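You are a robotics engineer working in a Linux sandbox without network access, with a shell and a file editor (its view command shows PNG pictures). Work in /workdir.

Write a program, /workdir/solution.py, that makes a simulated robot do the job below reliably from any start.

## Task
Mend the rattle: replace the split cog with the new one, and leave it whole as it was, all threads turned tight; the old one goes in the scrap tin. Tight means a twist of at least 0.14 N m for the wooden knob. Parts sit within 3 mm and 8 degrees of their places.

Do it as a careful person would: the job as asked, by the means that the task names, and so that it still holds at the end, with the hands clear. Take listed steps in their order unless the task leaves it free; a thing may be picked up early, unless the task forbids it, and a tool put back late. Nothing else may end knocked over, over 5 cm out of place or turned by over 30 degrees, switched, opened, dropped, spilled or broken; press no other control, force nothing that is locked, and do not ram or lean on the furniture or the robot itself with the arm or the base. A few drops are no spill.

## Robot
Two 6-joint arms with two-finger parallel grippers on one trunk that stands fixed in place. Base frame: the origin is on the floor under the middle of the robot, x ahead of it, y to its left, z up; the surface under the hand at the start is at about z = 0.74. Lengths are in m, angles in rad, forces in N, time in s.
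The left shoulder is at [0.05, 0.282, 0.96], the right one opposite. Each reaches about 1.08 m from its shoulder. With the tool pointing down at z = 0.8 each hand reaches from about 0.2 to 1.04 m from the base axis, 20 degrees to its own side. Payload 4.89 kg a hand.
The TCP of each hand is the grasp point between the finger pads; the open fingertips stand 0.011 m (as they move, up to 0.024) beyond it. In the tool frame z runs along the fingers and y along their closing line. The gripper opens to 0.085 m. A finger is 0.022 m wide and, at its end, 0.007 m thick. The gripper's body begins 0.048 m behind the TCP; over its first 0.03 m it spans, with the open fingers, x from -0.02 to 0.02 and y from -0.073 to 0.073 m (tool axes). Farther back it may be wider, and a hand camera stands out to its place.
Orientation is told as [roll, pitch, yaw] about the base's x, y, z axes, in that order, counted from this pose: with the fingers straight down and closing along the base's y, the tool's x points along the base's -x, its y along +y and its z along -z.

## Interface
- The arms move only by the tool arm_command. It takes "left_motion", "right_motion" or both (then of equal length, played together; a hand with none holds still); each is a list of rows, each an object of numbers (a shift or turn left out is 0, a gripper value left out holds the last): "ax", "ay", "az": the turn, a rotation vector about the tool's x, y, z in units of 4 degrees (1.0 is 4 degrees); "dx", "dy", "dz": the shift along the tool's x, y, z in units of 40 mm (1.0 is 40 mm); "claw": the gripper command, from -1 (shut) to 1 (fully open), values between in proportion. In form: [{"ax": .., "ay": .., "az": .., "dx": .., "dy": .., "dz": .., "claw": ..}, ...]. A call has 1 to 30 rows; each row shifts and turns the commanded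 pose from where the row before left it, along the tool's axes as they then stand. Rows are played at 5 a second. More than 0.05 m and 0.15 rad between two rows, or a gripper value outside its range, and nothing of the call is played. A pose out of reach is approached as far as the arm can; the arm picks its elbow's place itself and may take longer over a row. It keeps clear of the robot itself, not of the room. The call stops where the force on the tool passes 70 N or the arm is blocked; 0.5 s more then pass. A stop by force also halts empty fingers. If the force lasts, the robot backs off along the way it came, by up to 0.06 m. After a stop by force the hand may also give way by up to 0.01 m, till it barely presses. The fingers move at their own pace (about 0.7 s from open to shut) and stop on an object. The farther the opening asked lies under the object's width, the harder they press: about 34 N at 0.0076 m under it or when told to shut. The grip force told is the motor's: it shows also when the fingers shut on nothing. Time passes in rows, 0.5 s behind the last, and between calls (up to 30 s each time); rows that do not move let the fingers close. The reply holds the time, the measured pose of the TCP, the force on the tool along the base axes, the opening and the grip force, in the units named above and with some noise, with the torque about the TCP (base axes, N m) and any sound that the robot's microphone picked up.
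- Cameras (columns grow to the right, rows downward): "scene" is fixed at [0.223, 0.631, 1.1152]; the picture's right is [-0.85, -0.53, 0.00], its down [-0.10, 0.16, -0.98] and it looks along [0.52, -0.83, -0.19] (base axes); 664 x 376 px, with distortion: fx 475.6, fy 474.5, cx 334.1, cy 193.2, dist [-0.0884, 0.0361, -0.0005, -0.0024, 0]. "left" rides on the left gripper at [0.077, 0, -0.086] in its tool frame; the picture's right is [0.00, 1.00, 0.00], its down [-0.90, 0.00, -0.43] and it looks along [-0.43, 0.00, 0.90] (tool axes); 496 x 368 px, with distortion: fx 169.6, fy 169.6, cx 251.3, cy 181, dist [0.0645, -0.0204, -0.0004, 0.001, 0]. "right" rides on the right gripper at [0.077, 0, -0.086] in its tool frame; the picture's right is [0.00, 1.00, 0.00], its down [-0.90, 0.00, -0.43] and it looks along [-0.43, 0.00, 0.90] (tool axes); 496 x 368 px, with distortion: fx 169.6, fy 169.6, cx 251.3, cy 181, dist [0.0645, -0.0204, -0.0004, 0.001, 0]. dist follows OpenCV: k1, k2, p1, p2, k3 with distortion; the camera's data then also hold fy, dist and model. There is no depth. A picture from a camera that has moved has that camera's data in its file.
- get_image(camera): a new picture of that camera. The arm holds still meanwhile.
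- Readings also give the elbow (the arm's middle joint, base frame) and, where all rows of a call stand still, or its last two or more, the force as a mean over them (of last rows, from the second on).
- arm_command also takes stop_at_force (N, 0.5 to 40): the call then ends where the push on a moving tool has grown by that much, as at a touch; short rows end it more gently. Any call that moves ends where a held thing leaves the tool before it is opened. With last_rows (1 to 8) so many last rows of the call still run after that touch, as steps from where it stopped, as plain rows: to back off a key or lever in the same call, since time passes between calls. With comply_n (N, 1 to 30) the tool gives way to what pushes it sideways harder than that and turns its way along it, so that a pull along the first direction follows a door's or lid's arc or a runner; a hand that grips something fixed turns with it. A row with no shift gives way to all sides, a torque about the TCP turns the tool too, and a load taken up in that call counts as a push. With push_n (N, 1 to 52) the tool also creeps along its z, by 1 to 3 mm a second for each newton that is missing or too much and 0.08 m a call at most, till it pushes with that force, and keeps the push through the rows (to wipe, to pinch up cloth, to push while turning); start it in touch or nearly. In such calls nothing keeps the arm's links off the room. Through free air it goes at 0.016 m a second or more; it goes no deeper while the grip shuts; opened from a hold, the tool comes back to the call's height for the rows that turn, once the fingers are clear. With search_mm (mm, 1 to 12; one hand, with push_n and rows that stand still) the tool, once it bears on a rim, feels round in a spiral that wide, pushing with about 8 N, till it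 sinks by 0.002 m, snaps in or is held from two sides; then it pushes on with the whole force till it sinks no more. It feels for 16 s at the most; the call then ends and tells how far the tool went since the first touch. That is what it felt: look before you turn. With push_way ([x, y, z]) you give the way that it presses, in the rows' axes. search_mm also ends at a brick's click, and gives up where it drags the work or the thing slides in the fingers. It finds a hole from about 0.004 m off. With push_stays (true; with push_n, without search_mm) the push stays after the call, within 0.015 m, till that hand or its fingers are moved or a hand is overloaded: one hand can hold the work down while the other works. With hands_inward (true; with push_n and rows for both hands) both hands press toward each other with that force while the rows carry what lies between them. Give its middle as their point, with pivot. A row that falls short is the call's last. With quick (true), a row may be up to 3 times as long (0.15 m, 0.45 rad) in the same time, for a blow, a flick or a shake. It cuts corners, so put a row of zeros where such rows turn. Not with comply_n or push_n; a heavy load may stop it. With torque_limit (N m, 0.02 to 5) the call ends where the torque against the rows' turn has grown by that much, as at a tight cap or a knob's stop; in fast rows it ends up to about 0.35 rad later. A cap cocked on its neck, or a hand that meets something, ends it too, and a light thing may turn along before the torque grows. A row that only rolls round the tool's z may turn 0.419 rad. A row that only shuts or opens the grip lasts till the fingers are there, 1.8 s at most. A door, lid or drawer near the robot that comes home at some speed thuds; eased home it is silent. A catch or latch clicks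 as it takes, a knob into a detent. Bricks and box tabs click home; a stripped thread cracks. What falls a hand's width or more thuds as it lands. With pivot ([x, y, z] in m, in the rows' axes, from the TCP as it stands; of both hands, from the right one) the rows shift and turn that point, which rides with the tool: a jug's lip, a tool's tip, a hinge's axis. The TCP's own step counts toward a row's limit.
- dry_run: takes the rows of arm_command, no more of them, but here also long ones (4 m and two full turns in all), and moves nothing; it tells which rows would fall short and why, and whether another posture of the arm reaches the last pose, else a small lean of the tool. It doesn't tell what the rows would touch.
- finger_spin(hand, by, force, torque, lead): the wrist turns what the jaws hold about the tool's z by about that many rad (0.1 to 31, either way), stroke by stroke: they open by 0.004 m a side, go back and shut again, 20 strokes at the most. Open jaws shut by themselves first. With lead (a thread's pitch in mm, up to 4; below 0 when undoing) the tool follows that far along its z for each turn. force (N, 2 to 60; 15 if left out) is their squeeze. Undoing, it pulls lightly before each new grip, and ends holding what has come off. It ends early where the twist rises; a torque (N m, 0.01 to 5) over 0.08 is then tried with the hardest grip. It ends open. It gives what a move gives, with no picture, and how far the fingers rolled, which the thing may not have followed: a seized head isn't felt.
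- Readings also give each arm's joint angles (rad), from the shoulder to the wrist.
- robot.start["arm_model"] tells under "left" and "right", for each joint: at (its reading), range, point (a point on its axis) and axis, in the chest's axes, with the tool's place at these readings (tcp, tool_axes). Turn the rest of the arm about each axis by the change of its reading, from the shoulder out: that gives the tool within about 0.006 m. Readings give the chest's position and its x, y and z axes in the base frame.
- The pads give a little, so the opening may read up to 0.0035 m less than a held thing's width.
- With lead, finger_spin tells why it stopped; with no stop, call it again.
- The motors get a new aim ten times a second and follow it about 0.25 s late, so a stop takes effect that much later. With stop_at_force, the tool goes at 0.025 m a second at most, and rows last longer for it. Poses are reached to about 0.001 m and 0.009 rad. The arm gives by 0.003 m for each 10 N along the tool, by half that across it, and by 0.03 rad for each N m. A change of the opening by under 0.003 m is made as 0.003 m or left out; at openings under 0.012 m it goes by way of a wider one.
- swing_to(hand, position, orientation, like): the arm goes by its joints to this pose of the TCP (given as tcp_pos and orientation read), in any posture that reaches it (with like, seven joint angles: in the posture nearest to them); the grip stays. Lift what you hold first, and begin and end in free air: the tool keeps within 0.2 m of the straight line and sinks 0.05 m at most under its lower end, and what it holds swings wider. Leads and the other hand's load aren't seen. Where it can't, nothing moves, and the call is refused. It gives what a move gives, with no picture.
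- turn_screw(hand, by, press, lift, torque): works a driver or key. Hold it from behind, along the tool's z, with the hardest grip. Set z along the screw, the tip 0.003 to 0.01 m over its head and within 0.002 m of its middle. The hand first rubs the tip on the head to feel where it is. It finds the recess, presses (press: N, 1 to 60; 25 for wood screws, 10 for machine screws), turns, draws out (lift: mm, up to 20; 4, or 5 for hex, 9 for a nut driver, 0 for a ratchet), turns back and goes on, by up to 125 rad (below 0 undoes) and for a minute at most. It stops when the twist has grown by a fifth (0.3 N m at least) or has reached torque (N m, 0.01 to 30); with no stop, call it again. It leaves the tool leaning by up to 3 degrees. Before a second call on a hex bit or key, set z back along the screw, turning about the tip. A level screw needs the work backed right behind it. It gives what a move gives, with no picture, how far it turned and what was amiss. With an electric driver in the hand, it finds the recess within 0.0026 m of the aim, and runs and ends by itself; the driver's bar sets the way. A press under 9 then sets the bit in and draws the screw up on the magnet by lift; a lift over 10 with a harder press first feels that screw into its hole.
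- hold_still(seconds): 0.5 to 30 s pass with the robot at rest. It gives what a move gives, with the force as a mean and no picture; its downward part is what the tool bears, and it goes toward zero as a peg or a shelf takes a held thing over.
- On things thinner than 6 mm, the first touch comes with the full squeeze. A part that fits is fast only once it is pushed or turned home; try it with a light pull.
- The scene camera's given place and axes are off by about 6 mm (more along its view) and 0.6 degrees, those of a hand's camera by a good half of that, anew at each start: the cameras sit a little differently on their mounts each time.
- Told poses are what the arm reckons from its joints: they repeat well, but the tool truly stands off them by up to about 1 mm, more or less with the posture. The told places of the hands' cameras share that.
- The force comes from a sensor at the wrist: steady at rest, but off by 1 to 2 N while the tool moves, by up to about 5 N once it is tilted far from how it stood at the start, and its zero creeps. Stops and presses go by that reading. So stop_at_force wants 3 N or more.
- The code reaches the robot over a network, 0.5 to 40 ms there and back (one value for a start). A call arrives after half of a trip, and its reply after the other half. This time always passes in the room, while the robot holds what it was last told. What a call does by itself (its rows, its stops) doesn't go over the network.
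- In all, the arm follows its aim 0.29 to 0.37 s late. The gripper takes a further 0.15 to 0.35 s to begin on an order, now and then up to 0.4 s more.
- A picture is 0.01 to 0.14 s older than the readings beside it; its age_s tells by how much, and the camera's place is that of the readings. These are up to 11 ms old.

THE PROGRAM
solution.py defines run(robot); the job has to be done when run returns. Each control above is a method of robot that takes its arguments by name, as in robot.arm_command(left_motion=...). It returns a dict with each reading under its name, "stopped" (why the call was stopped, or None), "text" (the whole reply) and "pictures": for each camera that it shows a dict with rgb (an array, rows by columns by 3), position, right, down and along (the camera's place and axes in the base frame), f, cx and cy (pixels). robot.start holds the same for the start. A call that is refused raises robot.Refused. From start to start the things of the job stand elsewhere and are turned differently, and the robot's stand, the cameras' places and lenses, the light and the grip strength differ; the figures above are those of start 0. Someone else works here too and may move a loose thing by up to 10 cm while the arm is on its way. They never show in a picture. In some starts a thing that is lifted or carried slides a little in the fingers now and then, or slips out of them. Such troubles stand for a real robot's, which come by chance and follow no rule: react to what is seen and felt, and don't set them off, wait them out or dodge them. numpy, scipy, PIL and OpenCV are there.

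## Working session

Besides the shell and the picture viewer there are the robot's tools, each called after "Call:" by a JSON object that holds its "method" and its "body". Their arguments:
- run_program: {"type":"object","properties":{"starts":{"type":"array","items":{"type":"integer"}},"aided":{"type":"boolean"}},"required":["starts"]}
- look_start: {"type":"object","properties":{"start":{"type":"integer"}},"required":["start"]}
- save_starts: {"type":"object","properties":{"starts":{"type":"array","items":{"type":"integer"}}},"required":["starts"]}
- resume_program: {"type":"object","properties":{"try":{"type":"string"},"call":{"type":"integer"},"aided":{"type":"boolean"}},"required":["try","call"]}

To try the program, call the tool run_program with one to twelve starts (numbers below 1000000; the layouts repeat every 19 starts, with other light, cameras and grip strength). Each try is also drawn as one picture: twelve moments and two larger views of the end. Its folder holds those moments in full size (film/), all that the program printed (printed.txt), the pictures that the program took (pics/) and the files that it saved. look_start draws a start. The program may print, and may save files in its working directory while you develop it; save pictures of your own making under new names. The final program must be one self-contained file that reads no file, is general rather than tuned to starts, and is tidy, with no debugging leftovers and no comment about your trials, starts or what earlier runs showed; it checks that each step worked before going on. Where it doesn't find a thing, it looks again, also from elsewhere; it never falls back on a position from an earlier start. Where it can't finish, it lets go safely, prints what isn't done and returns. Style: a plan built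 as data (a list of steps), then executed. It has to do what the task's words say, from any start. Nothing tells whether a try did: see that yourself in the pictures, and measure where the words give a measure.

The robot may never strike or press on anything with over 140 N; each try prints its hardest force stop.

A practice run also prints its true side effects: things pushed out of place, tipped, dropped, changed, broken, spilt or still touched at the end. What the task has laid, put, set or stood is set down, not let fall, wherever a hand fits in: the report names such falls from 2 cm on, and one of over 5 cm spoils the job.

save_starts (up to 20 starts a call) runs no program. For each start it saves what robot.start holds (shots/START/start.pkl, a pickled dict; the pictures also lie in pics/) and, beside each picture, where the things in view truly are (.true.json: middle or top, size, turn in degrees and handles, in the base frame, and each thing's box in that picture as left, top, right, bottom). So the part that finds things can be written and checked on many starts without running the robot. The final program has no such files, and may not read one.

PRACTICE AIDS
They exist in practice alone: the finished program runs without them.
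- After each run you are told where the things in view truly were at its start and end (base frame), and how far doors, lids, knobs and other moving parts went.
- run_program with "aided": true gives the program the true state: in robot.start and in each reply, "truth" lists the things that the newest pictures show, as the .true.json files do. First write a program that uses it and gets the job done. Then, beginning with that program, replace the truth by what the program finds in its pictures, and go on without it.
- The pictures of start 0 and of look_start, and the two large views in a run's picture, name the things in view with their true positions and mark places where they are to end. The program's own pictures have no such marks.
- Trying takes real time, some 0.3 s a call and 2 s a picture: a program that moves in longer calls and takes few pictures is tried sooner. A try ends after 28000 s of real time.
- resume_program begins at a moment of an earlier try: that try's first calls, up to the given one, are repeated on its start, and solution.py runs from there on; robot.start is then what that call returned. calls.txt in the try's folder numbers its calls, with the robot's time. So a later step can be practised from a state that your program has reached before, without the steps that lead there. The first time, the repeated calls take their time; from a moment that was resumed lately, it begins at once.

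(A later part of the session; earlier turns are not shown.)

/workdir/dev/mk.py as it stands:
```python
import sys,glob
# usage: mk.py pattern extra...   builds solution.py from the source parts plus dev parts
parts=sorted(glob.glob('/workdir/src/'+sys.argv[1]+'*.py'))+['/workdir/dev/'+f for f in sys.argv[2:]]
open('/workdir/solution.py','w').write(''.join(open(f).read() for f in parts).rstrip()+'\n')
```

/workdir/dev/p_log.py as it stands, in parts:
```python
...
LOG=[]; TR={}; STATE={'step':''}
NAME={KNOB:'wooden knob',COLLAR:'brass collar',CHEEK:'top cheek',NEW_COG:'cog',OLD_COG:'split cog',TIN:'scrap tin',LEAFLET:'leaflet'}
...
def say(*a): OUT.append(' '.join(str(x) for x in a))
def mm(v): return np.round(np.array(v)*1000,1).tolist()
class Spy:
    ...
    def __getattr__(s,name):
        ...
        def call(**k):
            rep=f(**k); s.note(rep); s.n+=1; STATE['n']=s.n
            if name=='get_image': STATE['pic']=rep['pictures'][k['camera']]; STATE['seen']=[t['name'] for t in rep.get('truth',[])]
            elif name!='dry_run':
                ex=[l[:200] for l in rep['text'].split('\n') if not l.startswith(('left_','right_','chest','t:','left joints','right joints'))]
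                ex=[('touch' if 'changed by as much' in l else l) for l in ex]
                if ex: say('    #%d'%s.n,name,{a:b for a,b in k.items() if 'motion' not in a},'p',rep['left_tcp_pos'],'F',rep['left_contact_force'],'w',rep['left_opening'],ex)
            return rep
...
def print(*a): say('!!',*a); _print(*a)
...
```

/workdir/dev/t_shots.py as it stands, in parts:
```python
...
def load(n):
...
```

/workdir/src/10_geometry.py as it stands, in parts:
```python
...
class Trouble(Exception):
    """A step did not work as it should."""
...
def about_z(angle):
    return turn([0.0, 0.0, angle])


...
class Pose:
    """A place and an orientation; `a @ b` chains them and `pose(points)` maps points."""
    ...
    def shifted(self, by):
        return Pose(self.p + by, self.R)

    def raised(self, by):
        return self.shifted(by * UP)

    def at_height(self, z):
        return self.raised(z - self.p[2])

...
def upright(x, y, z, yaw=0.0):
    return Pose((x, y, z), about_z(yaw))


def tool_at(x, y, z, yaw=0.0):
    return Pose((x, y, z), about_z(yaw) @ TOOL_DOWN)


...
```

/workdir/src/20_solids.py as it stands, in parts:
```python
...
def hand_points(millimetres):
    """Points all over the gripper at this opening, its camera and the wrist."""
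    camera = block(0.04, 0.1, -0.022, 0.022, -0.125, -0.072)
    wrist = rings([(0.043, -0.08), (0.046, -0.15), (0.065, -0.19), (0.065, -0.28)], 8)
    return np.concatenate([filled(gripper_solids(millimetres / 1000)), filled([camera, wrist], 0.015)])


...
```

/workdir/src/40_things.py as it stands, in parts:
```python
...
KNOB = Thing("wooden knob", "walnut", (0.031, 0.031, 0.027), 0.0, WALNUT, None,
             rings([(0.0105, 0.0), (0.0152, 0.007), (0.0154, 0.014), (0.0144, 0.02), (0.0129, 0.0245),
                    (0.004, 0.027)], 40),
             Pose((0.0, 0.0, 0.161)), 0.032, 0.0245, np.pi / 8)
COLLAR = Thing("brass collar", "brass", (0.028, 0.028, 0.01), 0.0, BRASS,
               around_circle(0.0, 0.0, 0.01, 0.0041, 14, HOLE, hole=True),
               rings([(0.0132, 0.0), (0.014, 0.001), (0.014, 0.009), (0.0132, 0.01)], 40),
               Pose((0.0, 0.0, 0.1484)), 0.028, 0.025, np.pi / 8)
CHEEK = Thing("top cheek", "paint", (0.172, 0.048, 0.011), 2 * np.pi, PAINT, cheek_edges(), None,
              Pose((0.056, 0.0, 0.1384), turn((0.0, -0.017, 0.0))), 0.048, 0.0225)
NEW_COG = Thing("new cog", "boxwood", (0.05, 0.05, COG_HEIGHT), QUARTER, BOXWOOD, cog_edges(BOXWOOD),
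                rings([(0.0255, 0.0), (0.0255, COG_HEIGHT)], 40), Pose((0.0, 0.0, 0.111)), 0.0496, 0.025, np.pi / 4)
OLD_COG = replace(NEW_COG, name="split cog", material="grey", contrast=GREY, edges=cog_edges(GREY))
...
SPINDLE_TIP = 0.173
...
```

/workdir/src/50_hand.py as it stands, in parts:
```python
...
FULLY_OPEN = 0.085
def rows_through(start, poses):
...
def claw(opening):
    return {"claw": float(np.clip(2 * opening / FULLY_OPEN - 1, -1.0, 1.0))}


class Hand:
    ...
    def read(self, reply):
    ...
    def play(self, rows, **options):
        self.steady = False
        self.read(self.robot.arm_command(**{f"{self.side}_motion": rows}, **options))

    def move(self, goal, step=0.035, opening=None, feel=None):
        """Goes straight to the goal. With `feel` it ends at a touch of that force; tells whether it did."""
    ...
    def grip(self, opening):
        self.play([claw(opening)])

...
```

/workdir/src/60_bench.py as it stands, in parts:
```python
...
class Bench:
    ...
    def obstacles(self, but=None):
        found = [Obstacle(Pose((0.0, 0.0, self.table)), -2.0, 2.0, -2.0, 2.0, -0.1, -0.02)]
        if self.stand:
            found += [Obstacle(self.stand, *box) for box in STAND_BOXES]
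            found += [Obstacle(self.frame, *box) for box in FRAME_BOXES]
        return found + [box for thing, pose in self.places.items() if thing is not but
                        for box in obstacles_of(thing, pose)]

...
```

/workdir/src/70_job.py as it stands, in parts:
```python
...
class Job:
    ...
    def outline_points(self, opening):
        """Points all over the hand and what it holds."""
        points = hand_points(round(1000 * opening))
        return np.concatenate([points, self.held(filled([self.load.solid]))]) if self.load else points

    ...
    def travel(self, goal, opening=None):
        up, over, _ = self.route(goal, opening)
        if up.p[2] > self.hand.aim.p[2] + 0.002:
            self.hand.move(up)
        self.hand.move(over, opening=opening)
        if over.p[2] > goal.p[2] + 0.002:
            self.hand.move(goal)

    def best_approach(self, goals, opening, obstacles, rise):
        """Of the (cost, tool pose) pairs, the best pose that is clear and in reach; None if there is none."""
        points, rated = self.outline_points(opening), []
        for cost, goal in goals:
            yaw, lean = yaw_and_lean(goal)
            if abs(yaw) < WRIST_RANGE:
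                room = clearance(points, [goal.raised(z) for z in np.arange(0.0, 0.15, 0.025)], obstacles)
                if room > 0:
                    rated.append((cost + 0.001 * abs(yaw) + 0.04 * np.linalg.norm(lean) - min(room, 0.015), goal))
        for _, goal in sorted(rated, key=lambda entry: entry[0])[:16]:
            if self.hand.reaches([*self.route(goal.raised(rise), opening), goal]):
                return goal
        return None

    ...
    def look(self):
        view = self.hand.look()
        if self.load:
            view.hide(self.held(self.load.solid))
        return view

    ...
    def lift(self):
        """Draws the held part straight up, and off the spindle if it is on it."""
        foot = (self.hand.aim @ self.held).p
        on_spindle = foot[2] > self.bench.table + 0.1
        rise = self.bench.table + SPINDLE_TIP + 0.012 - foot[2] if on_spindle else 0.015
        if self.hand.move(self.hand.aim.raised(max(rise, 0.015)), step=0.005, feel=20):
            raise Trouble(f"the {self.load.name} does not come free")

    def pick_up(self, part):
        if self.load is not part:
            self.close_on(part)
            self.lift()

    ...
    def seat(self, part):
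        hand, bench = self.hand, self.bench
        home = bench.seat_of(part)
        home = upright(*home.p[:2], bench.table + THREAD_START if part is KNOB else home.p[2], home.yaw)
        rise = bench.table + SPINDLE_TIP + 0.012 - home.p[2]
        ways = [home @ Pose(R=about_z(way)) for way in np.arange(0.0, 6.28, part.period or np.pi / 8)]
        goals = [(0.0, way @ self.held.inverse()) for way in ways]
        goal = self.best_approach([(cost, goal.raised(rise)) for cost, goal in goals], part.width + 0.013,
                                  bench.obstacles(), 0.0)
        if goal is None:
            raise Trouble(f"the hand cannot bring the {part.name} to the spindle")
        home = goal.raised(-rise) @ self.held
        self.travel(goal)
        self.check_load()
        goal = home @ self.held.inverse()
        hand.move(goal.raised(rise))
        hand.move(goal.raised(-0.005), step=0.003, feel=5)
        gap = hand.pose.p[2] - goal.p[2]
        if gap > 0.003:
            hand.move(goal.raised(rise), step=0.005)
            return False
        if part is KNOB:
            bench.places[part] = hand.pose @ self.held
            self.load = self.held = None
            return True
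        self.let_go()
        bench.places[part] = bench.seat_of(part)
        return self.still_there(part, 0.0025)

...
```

```bash
cd /workdir; cat dev/env.py dev/data.py; cat > dev/t1.py <<'E'
import pickle,sys,numpy as np
for s in (38,39,40,41,42,44,45,46,47,48):
    L=pickle.load(open(f'runs/014_start{s}/log.pkl','rb'))
    for i,e in enumerate(L):
        if e['load']=='cog' and 'check_load' in e['by']:
            R=e['tool'][1]@e['held'][1]; 
            print(s,i,'est yaw',round(np.degrees(np.arctan2(R[1,0],R[0,0])),1),{k:v for k,v in e['all']['cog'].items() if k in('turn','yaw','turned','tilt','turn_deg')},'tool yaw',round(np.degrees(np.arctan2(-e['tool'][1][1,0],-e['tool'][1][0,0])))); break
print(e['all']['cog']); print(e['all'].get('rattle tongue')); print(e['all'].get('rattle handle'))
E
python dev/t1.py
```

```text
import sys,glob,os
sys.path.insert(0,'/workdir/dev')
from data import *
def build(files): return ''.join(open(f).read() for f in files)
exec(build(sorted(glob.glob('/workdir/src/[0-4]*.py'))+glob.glob('/workdir/dev/tmp_*.py')),globals())
NOM=Pose([0.077,0,-0.086],np.array([[0,1,0],[-np.cos(.4456),0,-np.sin(.4456)],[-np.sin(.4456),0,np.cos(.4456)]]).T)
def toolof(e):
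    if 'tool' in e: return Pose(*e['tool'])
    c=e['pic']; R=np.array([c[k] for k in('right','down','along')]).T
    return Pose(c['position'],turn(turn_vector(R)))@NOM.inverse()
W={'survey':.085,'calib':.085,'calib tilt':.085,'touch':.021,'before spin':.05,'open old':.085,'open bare':.085,'open new':.085,'end':.085,'over tin':.0496,'scrapped':.062}
HW={'wooden knob':.032,'brass collar':.028,'top cheek':.048,'cog':.0496,'split cog':.0496}
OW={'wooden knob':.049,'brass collar':.042,'top cheek':.064,'cog':.066}
def openof(e):
    if 'opening' in e: return e['opening']
    t=e['tag']
    if t in W: return W[t]
    for p in('grasped ','hover ','low ','seated '):
        if t.startswith(p): return HW[t[len(p):]]
    for p in('pregrasp ','high ','on rattle '):
        if t.startswith(p): return OW[t[len(p):]]
    return .03
def views(L):
    cams={}
    for e in L:
        if e['side'] not in cams: cams[e['side']]=Camera(toolof(e),e['pic'])
        e['view']=View(e['pic'],toolof(e),openof(e),cams[e['side']])
    return cams
def tpose(e,n):
    t=e['all'][n]; return upright(t['centre'][0],t['centre'][1],t['foot_top_z'][0]/2+t['foot_top_z'][1]/2,np.radians(t['yaw']))
def dots(im,uv,c0,r,s,col=(0,255,0)):
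    for p in uv:
        q=((p-c0+r)*s).round().astype(int)
        if 0<=q[0]<im.shape[1] and 0<=q[1]<im.shape[0]: im[q[1],q[0]]=col
import pickle,glob,numpy as np,cv2
np.set_printoptions(precision=4,suppress=True,linewidth=200)
def logs(pat='runs/01[01]_*'):
    return {f.split('/')[1]:pickle.load(open(f,'rb')) for f in sorted(glob.glob(pat+'/log.pkl'))}
def sheet(ims,cols,out='dev/a.png'):
    h=max(i.shape[0] for i in ims);w=max(i.shape[1] for i in ims)
    ims=[np.pad(i,((0,h-i.shape[0]),(0,w-i.shape[1]),(0,0))) for i in ims]
    while len(ims)%cols: ims.append(ims[0]*0)
    cv2.imwrite(out,np.vstack([np.hstack(ims[i:i+cols]) for i in range(0,len(ims),cols)])[...,::-1])
def crop(rgb,uv,r,s,txt=''):
    M=np.array([[s,0,(r-uv[0])*s],[0,s,(r-uv[1])*s]],float)
    im=cv2.warpAffine(rgb,M,(int(2*r*s),int(2*r*s)),flags=cv2.INTER_CUBIC)
    cv2.putText(im,txt,(2,10),0,0.35,(255,255,0),1); return im
38 11 est yaw 0.0 {'yaw': -180.0, 'tilt': 0} tool yaw 0
39 11 est yaw 89.9 {'yaw': 90.0, 'tilt': 0} tool yaw 45
40 11 est yaw 0.4 {'yaw': 0.0, 'tilt': 0} tool yaw 0
41 11 est yaw 0.2 {'yaw': -90.0, 'tilt': 0} tool yaw 0
42 11 est yaw 0.2 {'yaw': 0.0, 'tilt': 0} tool yaw 0
44 11 est yaw -179.8 {'yaw': -90.0, 'tilt': 0} tool yaw -45
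45 11 est yaw 0.1 {'yaw': 180.0, 'tilt': 0} tool yaw -45
46 11 est yaw -0.3 {'yaw': 180.0, 'tilt': 0} tool yaw 0
47 11 est yaw -0.0 {'yaw': -90.0, 'tilt': 0} tool yaw 0
48 11 est yaw -0.1 {'yaw': 180.0, 'tilt': 0} tool yaw 0
{'name': 'cog', 'centre': [0.65, 0.195, 0.937], 'size': [0.05, 0.05, 0.026], 'yaw': 180.0, 'tilt': 0, 'foot_top_z': [0.924, 0.951]}
{'name': 'rattle tongue', 'centre': [0.65, 0.118, 0.863], 'size': [0.11, 0.012, 0.025], 'yaw': -90.0, 'tilt': 0, 'foot_top_z': [0.851, 0.876]}
{'name': 'rattle handle', 'centre': [0.65, 0.195, 0.831], 'size': [0.034, 0.033, 0.163], 'yaw': -88.0, 'tilt': 0, 'foot_top_z': [0.75, 0.913]}
```

```bash
cd /workdir; python - <<'E'
import re
f='src/70_job.py'; s=open(f).read()
s=s.replace('''    def best_approach(self, goals, opening, obstacles, rise):
        """Of the (cost, tool pose) pairs, the best pose that is clear and in reach; None if there is none."""
        points, rated = self.outline_points(opening), []
''','''    def best_approach(self, goals, opening, obstacles, rise, hand_only=False):
        """Of the (cost, tool pose) pairs, the best pose that is clear and in reach; None if there is none."""
        points, rated = hand_points(round(1000 * opening)) if hand_only else self.outline_points(opening), []
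''')
s=s.replace('''        goal = self.best_approach([(cost, goal.raised(rise)) for cost, goal in goals], part.width + 0.013,
                                  bench.obstacles(), 0.0)
        if goal is None:
            raise Trouble(f"the hand cannot bring the {part.name} to the spindle")
        home = goal.raised(-rise) @ self.held
        self.travel(goal)
''','''        goal = self.best_approach(goals, part.width + 0.013, bench.obstacles(), rise, hand_only=True)
        if goal is None:
            raise Trouble(f"the hand cannot bring the {part.name} to the spindle")
        home = goal @ self.held
        self.travel(goal.raised(rise))
''')
open(f,'w').write(s)
E
python dev/mk.py '' p_log.py
```

```text
(no output)
```

Call:
{"method": "run_program", "body": {"starts": [49,50,51,52,53,54,55,56,57,59], "aided": true}}

```text
start 49: the program ran to its end; ended at 645 s after 164 calls; force stops 0; side effects: none; picture: runs/015_start49/film.png
truly, at the start (base frame, m): rattle frame middle [0.55, 0.039, 0.864], turned -90.0 degrees; rattle tongue middle [0.55, 0.018, 0.863], turned -90.0 degrees; cog middle [0.516, 0.209, 0.753], turned -133.0 degrees; top cheek middle [0.55, 0.039, 0.884], turned -90.0 degrees; brass collar middle [0.55, 0.095, 0.893], turned -90.0 degrees; wooden knob middle [0.55, 0.095, 0.914], turned -90.0 degrees; split cog middle [0.55, 0.095, 0.864], turned -90.0 degrees; scrap tin top [0.49, -0.257, 0.744], turned -103.0 degrees; rattle handle middle [0.55, 0.095, 0.831], turned -90.0 degrees; scrap tin middle [0.49, -0.257, 0.754], turned -103.0 degrees
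truly, at the end (base frame, m): rattle frame middle [0.55, 0.039, 0.864], turned -90.0 degrees; rattle tongue middle [0.55, 0.018, 0.863], turned -90.0 degrees; cog middle [0.55, 0.095, 0.864], turned -90.0 degrees; top cheek middle [0.55, 0.039, 0.884], turned -90.0 degrees; brass collar middle [0.55, 0.095, 0.893], turned -89.0 degrees; wooden knob middle [0.55, 0.095, 0.914], turned -89.0 degrees; split cog middle [0.49, -0.255, 0.757], turned 0.0 degrees; scrap tin top [0.49, -0.257, 0.744], turned -103.0 degrees; rattle handle middle [0.55, 0.095, 0.831], turned -89.0 degrees
The rattle is mended.

start 50: the program ran to its end; ended at 646 s after 163 calls; force stops 0; side effects: none; picture: runs/015_start50/film.png
truly, at the start (base frame, m): rattle frame middle [0.65, 0.139, 0.864], turned -90.0 degrees; cog middle [0.575, 0.31, 0.753], turned -77.0 degrees; top cheek middle [0.65, 0.139, 0.884], turned -90.0 degrees; brass collar middle [0.65, 0.195, 0.893], turned -90.0 degrees; wooden knob middle [0.65, 0.195, 0.914], turned -90.0 degrees; split cog middle [0.65, 0.195, 0.864], turned -90.0 degrees; scrap tin top [0.63, -0.19, 0.744], turned -90.0 degrees; scrap tin middle [0.63, -0.19, 0.754], turned -90.0 degrees; rattle handle middle [0.65, 0.195, 0.831], turned -90.0 degrees
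truly, at the end (base frame, m): rattle frame middle [0.651, 0.139, 0.864], turned -89.0 degrees; rattle tongue middle [0.652, 0.117, 0.863], turned -89.0 degrees; cog middle [0.65, 0.195, 0.864], turned -179.0 degrees; top cheek middle [0.652, 0.139, 0.884], turned -89.0 degrees; brass collar middle [0.651, 0.195, 0.893], turned -89.0 degrees; wooden knob middle [0.65, 0.195, 0.914], turned -79.0 degrees; split cog middle [0.632, -0.188, 0.757], turned 0.0 degrees; scrap tin top [0.63, -0.19, 0.744], turned -90.0 degrees; rattle handle middle [0.65, 0.195, 0.831], turned -88.0 degrees
The rattle is mended.

start 51: the program ran to its end; ended at 664 s after 160 calls; force stops 0; side effects: none; picture: runs/015_start51/film.png
truly, at the start (base frame, m): rattle frame middle [0.7, 0.089, 0.864], turned -90.0 degrees; rattle tongue middle [0.7, 0.068, 0.863], turned -90.0 degrees; cog middle [0.787, 0.177, 0.753], turned 134.0 degrees; top cheek middle [0.7, 0.089, 0.884], turned -90.0 degrees; brass collar middle [0.7, 0.145, 0.893], turned -90.0 degrees; wooden knob middle [0.7, 0.145, 0.914], turned -90.0 degrees; split cog middle [0.7, 0.145, 0.864], turned -90.0 degrees; scrap tin top [0.586, -0.008, 0.744], turned -114.0 degrees; rattle handle middle [0.7, 0.145, 0.831], turned -90.0 degrees; scrap tin middle [0.586, -0.008, 0.754], turned -114.0 degrees
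truly, at the end (base frame, m): rattle frame middle [0.701, 0.089, 0.864], turned -90.0 degrees; rattle tongue middle [0.701, 0.068, 0.863], turned -90.0 degrees; cog middle [0.7, 0.145, 0.864], turned -180.0 degrees; top cheek middle [0.701, 0.089, 0.884], turned -89.0 degrees; brass collar middle [0.7, 0.145, 0.893], turned -89.0 degrees; wooden knob middle [0.7, 0.145, 0.914], turned -84.0 degrees; split cog middle [0.585, -0.007, 0.757], turned 0.0 degrees; scrap tin top [0.586, -0.008, 0.744], turned -114.0 degrees; rattle handle middle [0.7, 0.145, 0.831], turned -89.0 degrees
The rattle is mended.

start 52: the program ran to its end; ended at 464 s after 156 calls; force stops 0; side effects: none; picture: runs/015_start52/film.png
truly, at the start (base frame, m): rattle frame middle [0.7, 0.039, 0.864], turned -90.0 degrees; rattle tongue middle [0.7, 0.018, 0.863], turned -90.0 degrees; cog middle [0.679, -0.145, 0.753], turned 116.0 degrees; top cheek middle [0.7, 0.039, 0.884], turned -90.0 degrees; brass collar middle [0.7, 0.095, 0.893], turned -90.0 degrees; wooden knob middle [0.7, 0.095, 0.914], turned -90.0 degrees; split cog middle [0.7, 0.095, 0.864], turned -90.0 degrees; scrap tin top [0.68, -0.29, 0.744], turned -90.0 degrees; rattle handle middle [0.7, 0.095, 0.831], turned -90.0 degrees; scrap tin middle [0.68, -0.29, 0.754], turned -90.0 degrees; leaflet middle [0.918, 0.032, 0.873], turned -110.0 degrees
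truly, at the end (base frame, m): rattle frame middle [0.7, 0.039, 0.864], turned -90.0 degrees; rattle tongue middle [0.7, 0.017, 0.863], turned -90.0 degrees; cog middle [0.7, 0.095, 0.864], turned -180.0 degrees; top cheek middle [0.7, 0.039, 0.884], turned -90.0 degrees; brass collar middle [0.701, 0.095, 0.893], turned -90.0 degrees; wooden knob middle [0.714, 0.245, 0.753], turned -111.0 degrees; split cog middle [0.68, -0.289, 0.757], turned -23.0 degrees; scrap tin top [0.68, -0.29, 0.744], turned -90.0 degrees; rattle handle middle [0.7, 0.095, 0.831], turned -88.0 degrees
Could not set the knob on its thread: the hand cannot get at the wooden knob.
Not done: set the knob on its thread; turn the knob tight; take the hand away

start 53: the program ran to its end; ended at 665 s after 163 calls; force stops 0; side effects: none; picture: runs/015_start53/film.png
truly, at the start (base frame, m): rattle frame middle [0.7, 0.089, 0.864], turned -90.0 degrees; cog middle [0.628, 0.19, 0.753], turned 152.0 degrees; top cheek middle [0.7, 0.089, 0.884], turned -90.0 degrees; brass collar middle [0.7, 0.145, 0.893], turned -90.0 degrees; wooden knob middle [0.7, 0.145, 0.914], turned -90.0 degrees; split cog middle [0.7, 0.145, 0.864], turned -90.0 degrees; scrap tin top [0.581, 0.035, 0.744], turned -92.0 degrees; scrap tin middle [0.581, 0.035, 0.754], turned -92.0 degrees
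truly, at the end (base frame, m): rattle frame middle [0.701, 0.089, 0.864], turned -89.0 degrees; rattle tongue middle [0.701, 0.068, 0.863], turned -89.0 degrees; cog middle [0.701, 0.145, 0.864], turned 90.0 degrees; top cheek middle [0.702, 0.089, 0.884], turned -89.0 degrees; brass collar middle [0.7, 0.145, 0.893], turned -89.0 degrees; wooden knob middle [0.7, 0.145, 0.914], turned -85.0 degrees; split cog middle [0.581, 0.035, 0.757], turned 0.0 degrees; scrap tin top [0.581, 0.035, 0.744], turned -93.0 degrees; rattle handle middle [0.7, 0.145, 0.831], turned -89.0 degrees; scrap tin middle [0.581, 0.035, 0.754], turned -93.0 degrees
The rattle is mended.

start 54: the program ran to its end; ended at 654 s after 167 calls; force stops 0; side effects: none; picture: runs/015_start54/film.png
truly, at the start (base frame, m): rattle frame middle [0.65, 0.039, 0.864], turned -90.0 degrees; cog middle [0.734, -0.128, 0.753], turned -167.0 degrees; top cheek middle [0.65, 0.039, 0.884], turned -90.0 degrees; brass collar middle [0.65, 0.095, 0.893], turned -90.0 degrees; wooden knob middle [0.65, 0.095, 0.914], turned -90.0 degrees; split cog middle [0.65, 0.095, 0.864], turned -90.0 degrees; scrap tin top [0.63, -0.29, 0.744], turned -90.0 degrees; rattle handle middle [0.65, 0.095, 0.831], turned -90.0 degrees; scrap tin middle [0.63, -0.29, 0.754], turned -90.0 degrees
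truly, at the end (base frame, m): rattle frame middle [0.65, 0.039, 0.864], turned -90.0 degrees; rattle tongue middle [0.65, 0.018, 0.863], turned -90.0 degrees; cog middle [0.65, 0.095, 0.864], turned -90.0 degrees; top cheek middle [0.65, 0.039, 0.884], turned -90.0 degrees; brass collar middle [0.65, 0.095, 0.893], turned -89.0 degrees; wooden knob middle [0.65, 0.095, 0.914], turned -66.0 degrees; split cog middle [0.629, -0.29, 0.757], turned 0.0 degrees; scrap tin top [0.63, -0.29, 0.744], turned -90.0 degrees; rattle handle middle [0.65, 0.095, 0.831], turned -88.0 degrees
The rattle is mended.

start 55: the program ran to its end; ended at 669 s after 163 calls; force stops 0; side effects: none; picture: runs/015_start55/film.png
truly, at the start (base frame, m): rattle frame middle [0.65, 0.089, 0.864], turned -90.0 degrees; rattle tongue middle [0.65, 0.068, 0.863], turned -90.0 degrees; cog middle [0.777, 0.04, 0.753], turned -92.0 degrees; top cheek middle [0.65, 0.089, 0.884], turned -90.0 degrees; brass collar middle [0.65, 0.145, 0.893], turned -90.0 degrees; wooden knob middle [0.65, 0.145, 0.914], turned -90.0 degrees; split cog middle [0.65, 0.145, 0.864], turned -90.0 degrees; scrap tin top [0.63, -0.24, 0.744], turned -90.0 degrees; rattle handle middle [0.65, 0.145, 0.831], turned -90.0 degrees; scrap tin middle [0.63, -0.24, 0.754], turned -90.0 degrees
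truly, at the end (base frame, m): rattle frame middle [0.65, 0.089, 0.864], turned -90.0 degrees; rattle tongue middle [0.65, 0.068, 0.863], turned -90.0 degrees; cog middle [0.65, 0.145, 0.864], turned -180.0 degrees; top cheek middle [0.651, 0.089, 0.884], turned -90.0 degrees; brass collar middle [0.65, 0.145, 0.893], turned -90.0 degrees; wooden knob middle [0.65, 0.145, 0.914], turned -87.0 degrees; split cog middle [0.633, -0.239, 0.757], turned 0.0 degrees; scrap tin top [0.63, -0.24, 0.744], turned -90.0 degrees; rattle handle middle [0.65, 0.145, 0.831], turned -88.0 degrees
The rattle is mended.

start 56: the program ran to its end; ended at 451 s after 164 calls; force stops 0; side effects: none; picture: runs/015_start56/film.png
truly, at the start (base frame, m): rattle frame middle [0.75, 0.139, 0.864], turned -90.0 degrees; cog middle [0.823, -0.028, 0.753], turned 171.0 degrees; top cheek middle [0.75, 0.139, 0.884], turned -90.0 degrees; brass collar middle [0.75, 0.195, 0.893], turned -90.0 degrees; wooden knob middle [0.75, 0.195, 0.914], turned -90.0 degrees; split cog middle [0.75, 0.195, 0.864], turned -90.0 degrees; scrap tin top [0.636, 0.018, 0.744], turned 30.0 degrees; scrap tin middle [0.636, 0.018, 0.754], turned 30.0 degrees; rattle handle middle [0.75, 0.195, 0.831], turned -90.0 degrees
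truly, at the end (base frame, m): rattle frame middle [0.75, 0.139, 0.864], turned -90.0 degrees; rattle tongue middle [0.75, 0.118, 0.863], turned -90.0 degrees; cog middle [0.75, 0.195, 0.864], turned -90.0 degrees; top cheek middle [0.75, 0.139, 0.884], turned -90.0 degrees; brass collar middle [0.751, 0.195, 0.893], turned -92.0 degrees; wooden knob middle [0.7, 0.305, 0.753], turned -109.0 degrees; split cog middle [0.638, 0.019, 0.757], turned -45.0 degrees; scrap tin top [0.636, 0.018, 0.744], turned 30.0 degrees; rattle handle middle [0.75, 0.195, 0.831], turned -89.0 degrees; scrap tin middle [0.636, 0.018, 0.754], turned 30.0 degrees
the part slipped out of the fingers; looking for the brass collar
Could not fit the collar: the brass collar is nowhere to be seen.
Not done: fit the collar; set the knob on its thread; turn the knob tight; take the hand away

start 57: the program ran to its end; ended at 662 s after 178 calls; force stops 0; side effects: none; picture: runs/015_start57/film.png
truly, at the start (base frame, m): rattle frame middle [0.7, 0.039, 0.864], turned -90.0 degrees; rattle tongue middle [0.7, 0.018, 0.863], turned -90.0 degrees; cog middle [0.663, -0.143, 0.753], turned 172.0 degrees; top cheek middle [0.7, 0.039, 0.884], turned -90.0 degrees; brass collar middle [0.7, 0.095, 0.893], turned -90.0 degrees; wooden knob middle [0.7, 0.095, 0.914], turned -90.0 degrees; split cog middle [0.7, 0.095, 0.864], turned -90.0 degrees; scrap tin top [0.68, -0.29, 0.744], turned -90.0 degrees; scrap tin middle [0.68, -0.29, 0.754], turned -90.0 degrees; rattle handle middle [0.7, 0.095, 0.831], turned -90.0 degrees
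truly, at the end (base frame, m): rattle frame middle [0.698, 0.038, 0.864], turned -92.0 degrees; rattle tongue middle [0.697, 0.017, 0.864], turned -92.0 degrees; cog middle [0.7, 0.094, 0.864], turned -91.0 degrees; top cheek middle [0.698, 0.038, 0.884], turned -92.0 degrees; brass collar middle [0.7, 0.094, 0.893], turned -92.0 degrees; wooden knob middle [0.7, 0.094, 0.916], turned -114.0 degrees; split cog middle [0.681, -0.289, 0.757], turned -22.0 degrees; scrap tin top [0.68, -0.29, 0.744], turned -90.0 degrees; rattle handle middle [0.7, 0.095, 0.832], turned -90.0 degrees
Could not turn the knob tight: the wooden knob does not get tight.
Not done: turn the knob tight; take the hand away

start 59: the program ran to its end; ended at 658 s after 161 calls; force stops 0; side effects: none; picture: runs/015_start59/film.png
truly, at the start (base frame, m): rattle frame middle [0.55, 0.089, 0.864], turned -90.0 degrees; rattle tongue middle [0.55, 0.068, 0.863], turned -90.0 degrees; cog middle [0.409, -0.033, 0.753], turned -3.0 degrees; top cheek middle [0.55, 0.089, 0.884], turned -90.0 degrees; brass collar middle [0.55, 0.145, 0.893], turned -90.0 degrees; wooden knob middle [0.55, 0.145, 0.914], turned -90.0 degrees; split cog middle [0.55, 0.145, 0.864], turned -90.0 degrees; scrap tin top [0.53, -0.24, 0.744], turned -90.0 degrees; rattle handle middle [0.55, 0.145, 0.831], turned -90.0 degrees; scrap tin middle [0.53, -0.24, 0.754], turned -90.0 degrees; leaflet middle [0.82, 0.132, 0.873], turned -86.0 degrees
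truly, at the end (base frame, m): rattle frame middle [0.55, 0.089, 0.864], turned -90.0 degrees; rattle tongue middle [0.55, 0.068, 0.863], turned -90.0 degrees; cog middle [0.55, 0.145, 0.864], turned -90.0 degrees; top cheek middle [0.55, 0.089, 0.884], turned -90.0 degrees; brass collar middle [0.55, 0.145, 0.893], turned -97.0 degrees; wooden knob middle [0.55, 0.145, 0.914], turned -77.0 degrees; split cog middle [0.533, -0.241, 0.757], turned 0.0 degrees; scrap tin top [0.53, -0.24, 0.744], turned -90.0 degrees; rattle handle middle [0.55, 0.145, 0.831], turned -89.0 degrees; leaflet middle [0.82, 0.132, 0.873], turned -86.0 degrees
The rattle is mended.
```

```bash
cd /workdir; echo 52; sed -n '/== set the knob aside/,/== set the collar/p;/== set the knob on/,$p' runs/015_start52/trace.txt; echo 56;  sed -n '/== fit the collar/,$p' runs/015_start56/trace.txt;echo 57;  sed -n '/== fit the collar/,$p' runs/015_start57/trace.txt; grep -h "load\|still" runs/015*/trace.txt | awk '{print}' | grep -v "still.*shift \[0.0, 0.0, 0.0\]" | python -c "
import sys,re
for l in sys.stdin:
    n=[abs(float(x)) for x in re.findall(r'-?\d+\.\d',l)]
    if 'load' in l and (max(n[:3])>1.5 or max(n[6:9])>1.3) or 'still' in l and ('False' in l or max(n[3:6])>1.3): print(l,end='')"
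```

```text
52
== set the knob aside  #30 t=259.8
    #36 arm_command {'stop_at_force': 3} p [0.6496, 0.2053, 0.7642] F [-0.1, 0.0, 0.4] w 0.032 ['touch']
== set the collar aside  #38 t=277.9
== set the knob on its thread  #150 t=453.6
      grasp yaw -23 lean 0
      spot wooden knob 0.51 [0.73  0.118 0.74 ]
   still wooden knob False shift [79.5, -87.4, -0.0] ('err', [16.0, -127.3, -0.2]) pic 20
!! Could not set the knob on its thread: the hand cannot get at the wooden knob.
!! Not done: set the knob on its thread; turn the knob tight; take the hand away
end 156 464.3 cpu 15
56
== fit the collar  #134 t=420.4
      grasp yaw 0 lean 0
      spot brass collar 0.0 None
      spot brass collar 0.23 [0.722 0.142 0.74 ]
      spot brass collar 0.28 [0.792 0.12  0.74 ]
      spot brass collar 0.19 [0.774 0.228 0.74 ]
      spot brass collar 0.0 None
      spot brass collar 0.09 [0.86  0.176 0.74 ]
      spot brass collar 0.33 [0.856 0.308 0.74 ]
      spot brass collar 0.0 None
      spot brass collar 0.0 None
!! Could not fit the collar: the brass collar is nowhere to be seen.
!! Not done: fit the collar; set the knob on its thread; turn the knob tight; take the hand away
end 164 451.0 cpu 11
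57
== fit the collar  #130 t=432.7
      grasp yaw 0 lean 0
      spot brass collar 0.86 [0.629 0.285 0.74 ]
   still brass collar True shift [-0.2, 0.2, -0.0] ('err', [0.2, 0.3, -0.1]) pic 17
   load brass collar slid [-0.2, -0.0, -0.6] [-0.0, 0.8, 0.0] ('err', [0.3, -0.2, 0.4], 'tilt', 0) pic 18
    #144 arm_command {'stop_at_force': 5} p [0.7015, 0.095, 0.9139] F [-0.3, 0.0, 0.8] w 0.028 ['touch']
   still brass collar True shift [0.0, 0.0, 0.0] ('err', [-0.9, 0.2, 0.3]) pic 19
== set the knob on its thread  #147 t=459.4
      grasp yaw -22 lean 0
      spot wooden knob 0.54 [0.701 0.159 0.74 ]
   still wooden knob False shift [50.6, -45.6, 0.0] ('err', [-0.1, -0.7, -0.1]) pic 20
      grasp yaw -90 lean 12
      spot wooden knob 0.53 [0.701 0.16  0.74 ]
   still wooden knob True shift [0.1, 1.0, -0.0] ('err', [-0.1, 0.2, -0.1]) pic 21
   load wooden knob slid [-0.1, -0.0, -0.2] [-0.0, 0.4, 0.1] ('err', [0.1, 0.0, -0.3], 'tilt', 1) pic 22
    #166 arm_command {'stop_at_force': 5} p [0.6998, 0.0945, 0.9353] F [-0.3, -0.1, 1.4] w 0.0315 ['touch']
== turn the knob tight  #166 t=489.1
    #167 finger_spin {'hand': 'left', 'by': 31.0, 'lead': 1.25, 'force': 30, 'torque': 0.2} p [0.6909, 0.0966, 0.9325] F [-0.2, -0.3, 0.2] w 0.0473 ['fingers rolled: 15.533', 'strokes: 6']
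    #168 finger_spin {'hand': 'left', 'by': 31.0, 'lead': 1.25, 'force': 30, 'torque': 0.2} p [0.6891, 0.0933, 0.9528] F [-0.2, 0.1, 0.3] w 0.0 ['fingers rolled: 11.554', 'strokes: 5', 'stopped: the grip shut on nothing']
    #169 finger_spin {'hand': 'left', 'by': 31.0, 'lead': 1.25, 'force': 30, 'torque': 0.2} p [0.6892, 0.0936, 0.9529] F [-0.3, -0.1, 0.0] w 0.0127 ['fingers rolled: 0.14', 'strokes: 2', 'stopped: it turns too hard, or the strokes slip, at about 0.01 N m']
    #170 finger_spin {'hand': 'left', 'by': 31.0, 'lead': 1.25, 'force': 30, 'torque': 0.2} p [0.6892, 0.0936, 0.9529] F [-0.3, 0.0, 0.4] w 0.0 ['fingers rolled: 0.0', 'strokes: 0', 'stopped: the jaws are shut, and hold nothing']
    #171 finger_spin {'hand': 'left', 'by': 31.0, 'lead': 1.25, 'force': 30, 'torque': 0.2} p [0.6892, 0.0936, 0.9529] F [-0.5, -0.1, 0.1] w 0.0 ['fingers rolled: 0.0', 'strokes: 0', 'stopped: the jaws are shut, and hold nothing']
    #172 finger_spin {'hand': 'left', 'by': 31.0, 'lead': 1.25, 'force': 30, 'torque': 0.2} p [0.6892, 0.0935, 0.9529] F [-0.2, -0.1, 0.3] w 0.0 ['fingers rolled: 0.0', 'strokes: 0', 'stopped: the jaws are shut, and hold nothing']
    #173 finger_spin {'hand': 'left', 'by': 31.0, 'lead': 1.25, 'force': 30, 'torque': 0.2} p [0.6892, 0.0935, 0.9529] F [-0.6, 0.0, 0.2] w 0.0 ['fingers rolled: 0.0', 'strokes: 0', 'stopped: the jaws are shut, and hold nothing']
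    #174 finger_spin {'hand': 'left', 'by': 31.0, 'lead': 1.25, 'force': 30, 'torque': 0.2} p [0.6892, 0.0936, 0.9529] F [-0.1, -0.4, 0.6] w 0.0 ['fingers rolled: 0.0', 'strokes: 0', 'stopped: the jaws are shut, and hold nothing']
    #175 finger_spin {'hand': 'left', 'by': 31.0, 'lead': 1.25, 'force': 30, 'torque': 0.2} p [0.6892, 0.0936, 0.9529] F [-0.3, 0.0, 0.3] w 0.0 ['fingers rolled: 0.0', 'strokes: 0', 'stopped: the jaws are shut, and hold nothing']
    #176 finger_spin {'hand': 'left', 'by': 31.0, 'lead': 1.25, 'force': 30, 'torque': 0.2} p [0.6892, 0.0936, 0.9529] F [-0.2, -0.1, 0.3] w 0.0 ['fingers rolled: 0.0', 'strokes: 0', 'stopped: the jaws are shut, and hold nothing']
!! Could not turn the knob tight: the wooden knob does not get tight.
!! Not done: turn the knob tight; take the hand away
end 178 662.4 cpu 15
   load brass collar slid [-0.3, -0.1, -1.1] [-0.0, 0.9, -0.1] ('err', [-0.4, -0.1, 2.2], 'tilt', 0) pic 18
   still wooden knob False shift [79.5, -87.4, -0.0] ('err', [16.0, -127.3, -0.2]) pic 20
   still scrap tin True shift [0.7, 0.4, -0.0] ('err', [-0.1, 1.8, -0.2]) pic 9
   still wooden knob True shift [-1.7, -0.6, 0.0] ('err', [-1.5, 0.3, -0.2]) pic 20
   still new cog True shift [-1.4, 0.3, 0.0] ('err', [0.4, 1.6, 0.4]) pic 10
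   still wooden knob False shift [50.6, -45.6, 0.0] ('err', [-0.1, -0.7, -0.1]) pic 20
   still scrap tin True shift [-2.7, 1.1, -0.0] ('err', [1.4, 1.0, 0.9]) pic 9
   load new cog slid [0.0, 0.3, -0.0] [0.0, -1.7, 0.4] ('err', [0.5, 0.6, 1.6], 'tilt', 0) pic 11
```

```bash
cd /workdir; sed -n '/== set the collar aside/,/== fit the collar/p' runs/015_start56/trace.txt; sed -n '25,60p' runs/015_start56/calls.txt | cut -c1-150
```

```text
== set the collar aside  #38 t=273.4
      grasp yaw 0 lean 0
   still brass collar True shift [0.0, 0.0, 0.0] ('err', [1.2, 0.7, 0.6]) pic 6
    #46 arm_command {'stop_at_force': 20} p [0.7499, 0.1956, 0.9504] F [0.7, -0.4, -0.8] w 0.0 ['stopped in row 8 (left hand): the held thing left the tool; the commanded pose is now the measured one']
!! the part slipped out of the fingers; looking for the brass collar
      spot brass collar 0.16 [0.762 0.201 0.74 ]
      spot brass collar 0.17 [0.764 0.237 0.74 ]
      spot brass collar 0.22 [0.79 0.12 0.74]
      spot brass collar 0.0 None
      spot brass collar 0.41 [0.855 0.309 0.74 ]
== set the top cheek aside  #63 t=300.4
      grasp yaw -90 lean 1
   still top cheek True shift [0.0, 0.0, 0.0] ('err', [0.1, 0.7, 1.6]) pic 12
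    #76 arm_command {'stop_at_force': 3} p [0.7004, 0.405, 0.7628] F [0.6, -0.9, 0.2] w 0.048 ['touch']
== put the split cog in the scrap tin  #78 t=327.7
      grasp yaw -90 lean 0
   still split cog True shift [0.0, 0.0, 0.0] ('err', [0.2, 0.7, 0.2]) pic 13
      spot scrap tin 0.72 [0.636 0.019 0.74 ]
   still scrap tin True shift [-1.1, 0.3, 0.0] ('err', [0.5, 1.0, 0.2]) pic 14
    #93 arm_command {'stop_at_force': 3} p [0.6375, 0.0195, 0.7684] F [0.5, -0.2, 0.2] w 0.0496 ['touch']
== fit the new cog  #95 t=357.6
      grasp yaw -9 lean 0
      spot new cog 0.99 [ 0.824 -0.027  0.74 ]
   still new cog True shift [-0.5, 1.0, 0.0] ('err', [0.6, 1.0, 0.2]) pic 15
   load new cog slid [0.2, 0.0, 1.1] [-0.0, -3.4, 1.5] ('err', [-0.1, 0.2, 0.5], 'tilt', 1) pic 16
    #111 arm_command {'stop_at_force': 5} p [0.7504, 0.1956, 0.8779] F [0.5, -0.5, 1.5] w 0.0496 ['touch']
   still new cog True shift [0.0, 0.0, 0.0] ('err', [0.2, 0.7, 0.2]) pic 17
== see how the frame stands  #114 t=388.9
   stand [750.2, 195.7, 740.2] -90.1 frame -90.3
== fit the top cheek  #117 t=393.8
      grasp yaw 0 lean 0
      spot top cheek 0.82 [0.699 0.405 0.74 ]
   still top cheek True shift [-1.4, 0.2, 0.0] ('err', [0.1, 0.0, 0.2]) pic 19
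   load top cheek slid [-0.0, 0.1, -0.1] [0.0, 1.4, 0.5] ('err', [0.5, 0.5, 0.2], 'tilt', 0) pic 20
    #131 arm_command {'stop_at_force': 5} p [0.7506, 0.1389, 0.9016] F [0.5, -0.1, -0.5] w 0.048 ['touch']
   still top cheek True shift [0.0, 0.0, 0.0] ('err', [-0.1, 0.7, 1.6]) pic 21
== fit the collar  #134 t=420.4
25 39.7 s arm_command
26 42.5 s arm_command
27 106.0 s finger_spin
28 171.1 s finger_spin
29 237.0 s finger_spin
30 255.5 s finger_spin
31 256.9 s arm_command
32 257.9 s dry_run
33 263.7 s arm_command
34 265.7 s arm_command
35 266.9 s arm_command
36 270.2 s arm_command
37 271.6 s arm_command
38 273.4 s arm_command
39 274.3 s dry_run
40 276.4 s arm_command
41 278.2 s arm_command
42 278.2 s get_image
43 279.4 s arm_command
44 281.9 s arm_command
45 283.9 s arm_command
46 286.3 s arm_command
47 288.1 s arm_command
48 288.2 s dry_run
49 290.0 s arm_command
50 291.2 s arm_command
51 291.2 s get_image
52 291.3 s dry_run
53 292.9 s arm_command
54 292.9 s get_image
55 292.9 s dry_run
56 295.4 s arm_command
57 295.4 s get_image
58 295.4 s dry_run
59 297.5 s arm_command
60 297.5 s get_image
```

View /workdir/runs/015_start56/film.png

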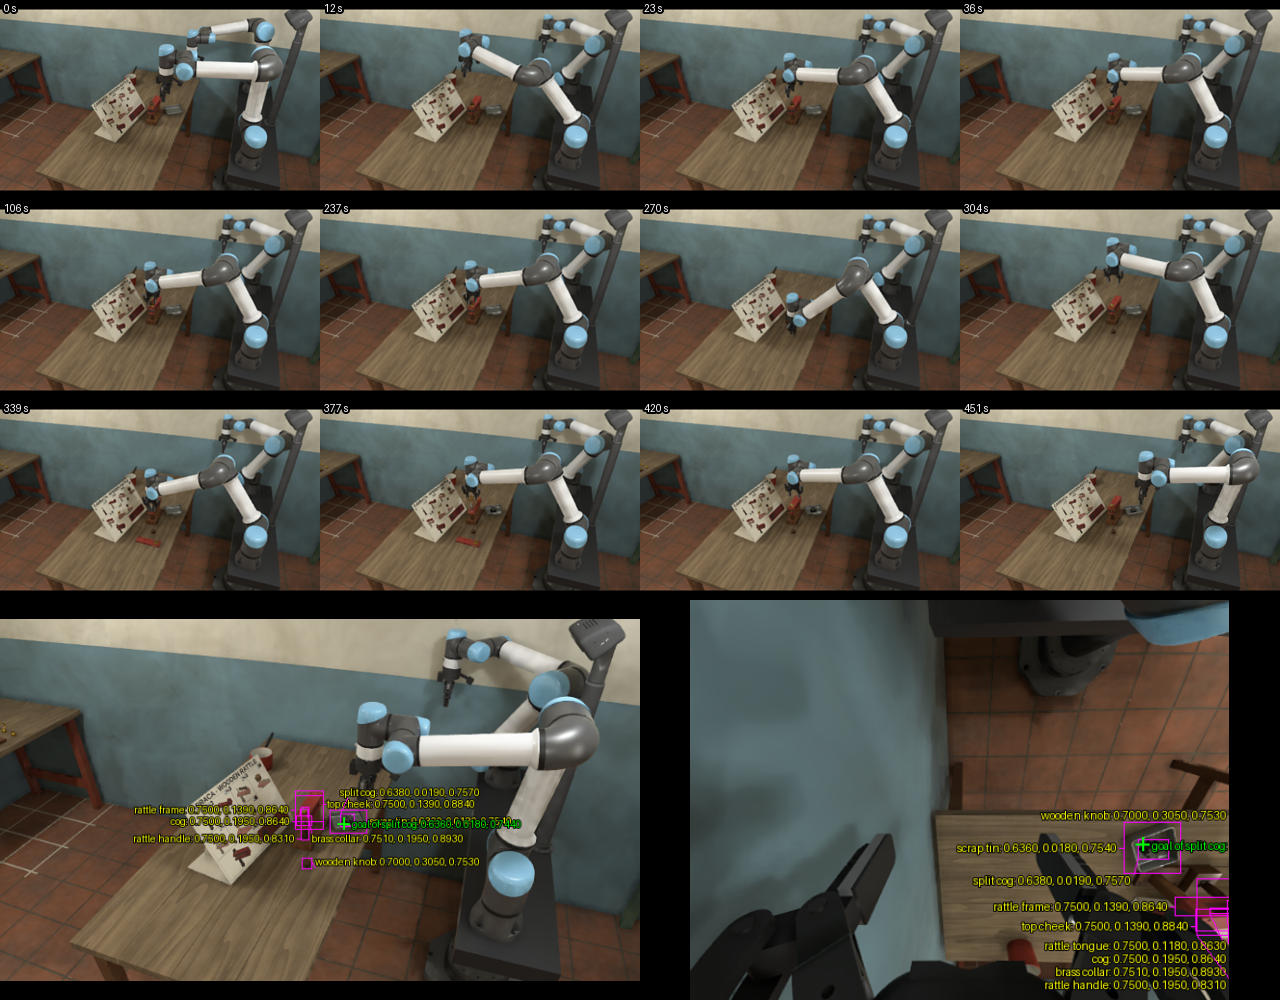

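```bash
cd /workdir; cat > dev/p_drop.py <<'E'

# ======== development only: gather pictures of fallen parts
def gather(job):
    rng=np.random.default_rng(int(abs(job.hand.robot.start['left_tcp_pos'][0]*1e4+job.hand.robot.start['left_tcp_pos'][1]*1e5)))
    hand,bench=job.hand,job.bench
    survey=[Pose(*e['tool']) for e in LOG]
    def truth_pose(part):
        t=TR[NAME[part]]; return upright(*t['centre'][:2],t['foot_top_z'][0],np.radians(t['yaw']))
    def drop(part,far=False):
        u=rng.uniform(0.3 if far else 0,1); a=rng.uniform(0.6,2.6) if part not in(OLD_COG,NEW_COG) else rng.uniform(2.0,4.6)
        way=np.array([np.cos(a),np.sin(a),0]); top=hand.aim
        if u<0.25: hand.move(top.shifted(rng.normal(0,0.002,3)*(1,1,0))); hand.grip(FULLY_OPEN); how='over spindle'
        elif u<0.8:
            d=rng.uniform(0.0,0.1); n=4; 
            if d>0.002: hand.move(top.shifted(way*d*0.5))
            rows=rows_through(hand.aim,[hand.aim.shifted(way*0.025*k) for k in range(1,n+1)]); rows[0].update(claw(FULLY_OPEN)) if d<0.05 else rows[1].update(claw(FULLY_OPEN))
            hand.play(rows); hand.aim=hand.pose; how='moving %.3f'%d
        else:
            hand.move(top.shifted(way*0.16)); h=rng.uniform(0.02,0.12); hand.move(hand.aim.raised(-h)); hand.grip(FULLY_OPEN); how='lower %.3f'%h
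        job.load=job.held=None; hand.grip(FULLY_OPEN); at=hand.pose.p
        hand.move(hand.aim.raised(0.03))
        STATE['step']='fallen %s %d'%(part.name,len(LOG)); TR.pop(NAME[part],None)
        for g in survey:
            job.travel(g.at_height(max(g.p[2],bench.table+0.22))); job.look()
        if NAME[part] not in TR: say('LOST',part.name,how); return None
        t=TR[NAME[part]]; say('DROP',part.name,how,'from spindle',mm(np.array(t['centre'])-bench.stand.p),'tilt',t['tilt'],'yaw',t['yaw'],'foot',t['foot_top_z'])
        bench.places[part]=truth_pose(part); c=np.array(t['centre'])
        STATE['step']=STATE['step'].replace('fallen','close')
        for side in (-1.5,0.0,1.5):
            goals=[(0.1*h+0.002*abs(d),tool_at(*(c+about_z(side+d)@(0.01,0,h)),side+d)) for d in(-0.4,0,0.4) for h in(0.05,0.08,0.12,0.16,0.2)]
            g=job.best_approach(goals,FULLY_OPEN,bench.obstacles(),0.0)
            if g: job.travel(g); job.look()
        return t
    for part in (KNOB,COLLAR,CHEEK,OLD_COG,NEW_COG):
        for k in range(2):
            if job.load: job.lift()
            else: job.pick_up(part)
            if hand.aim.p[2]<bench.table+0.17:
                g=Pose(bench.stand.p+(0,0,SPINDLE_TIP+0.012+0.025),hand.aim.R); job.travel(g)
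            t=drop(part,k>0)
            if t is None or t['foot_top_z'][0]<bench.table+0.09 or part is NEW_COG: break
            if t['tilt']>5: say('stuck on rattle'); return
PLAN=PLAN[:6]+[('gather',gather)]
E
python dev/mk.py '' p_log.py p_drop.py
```

```text
(no output)
```

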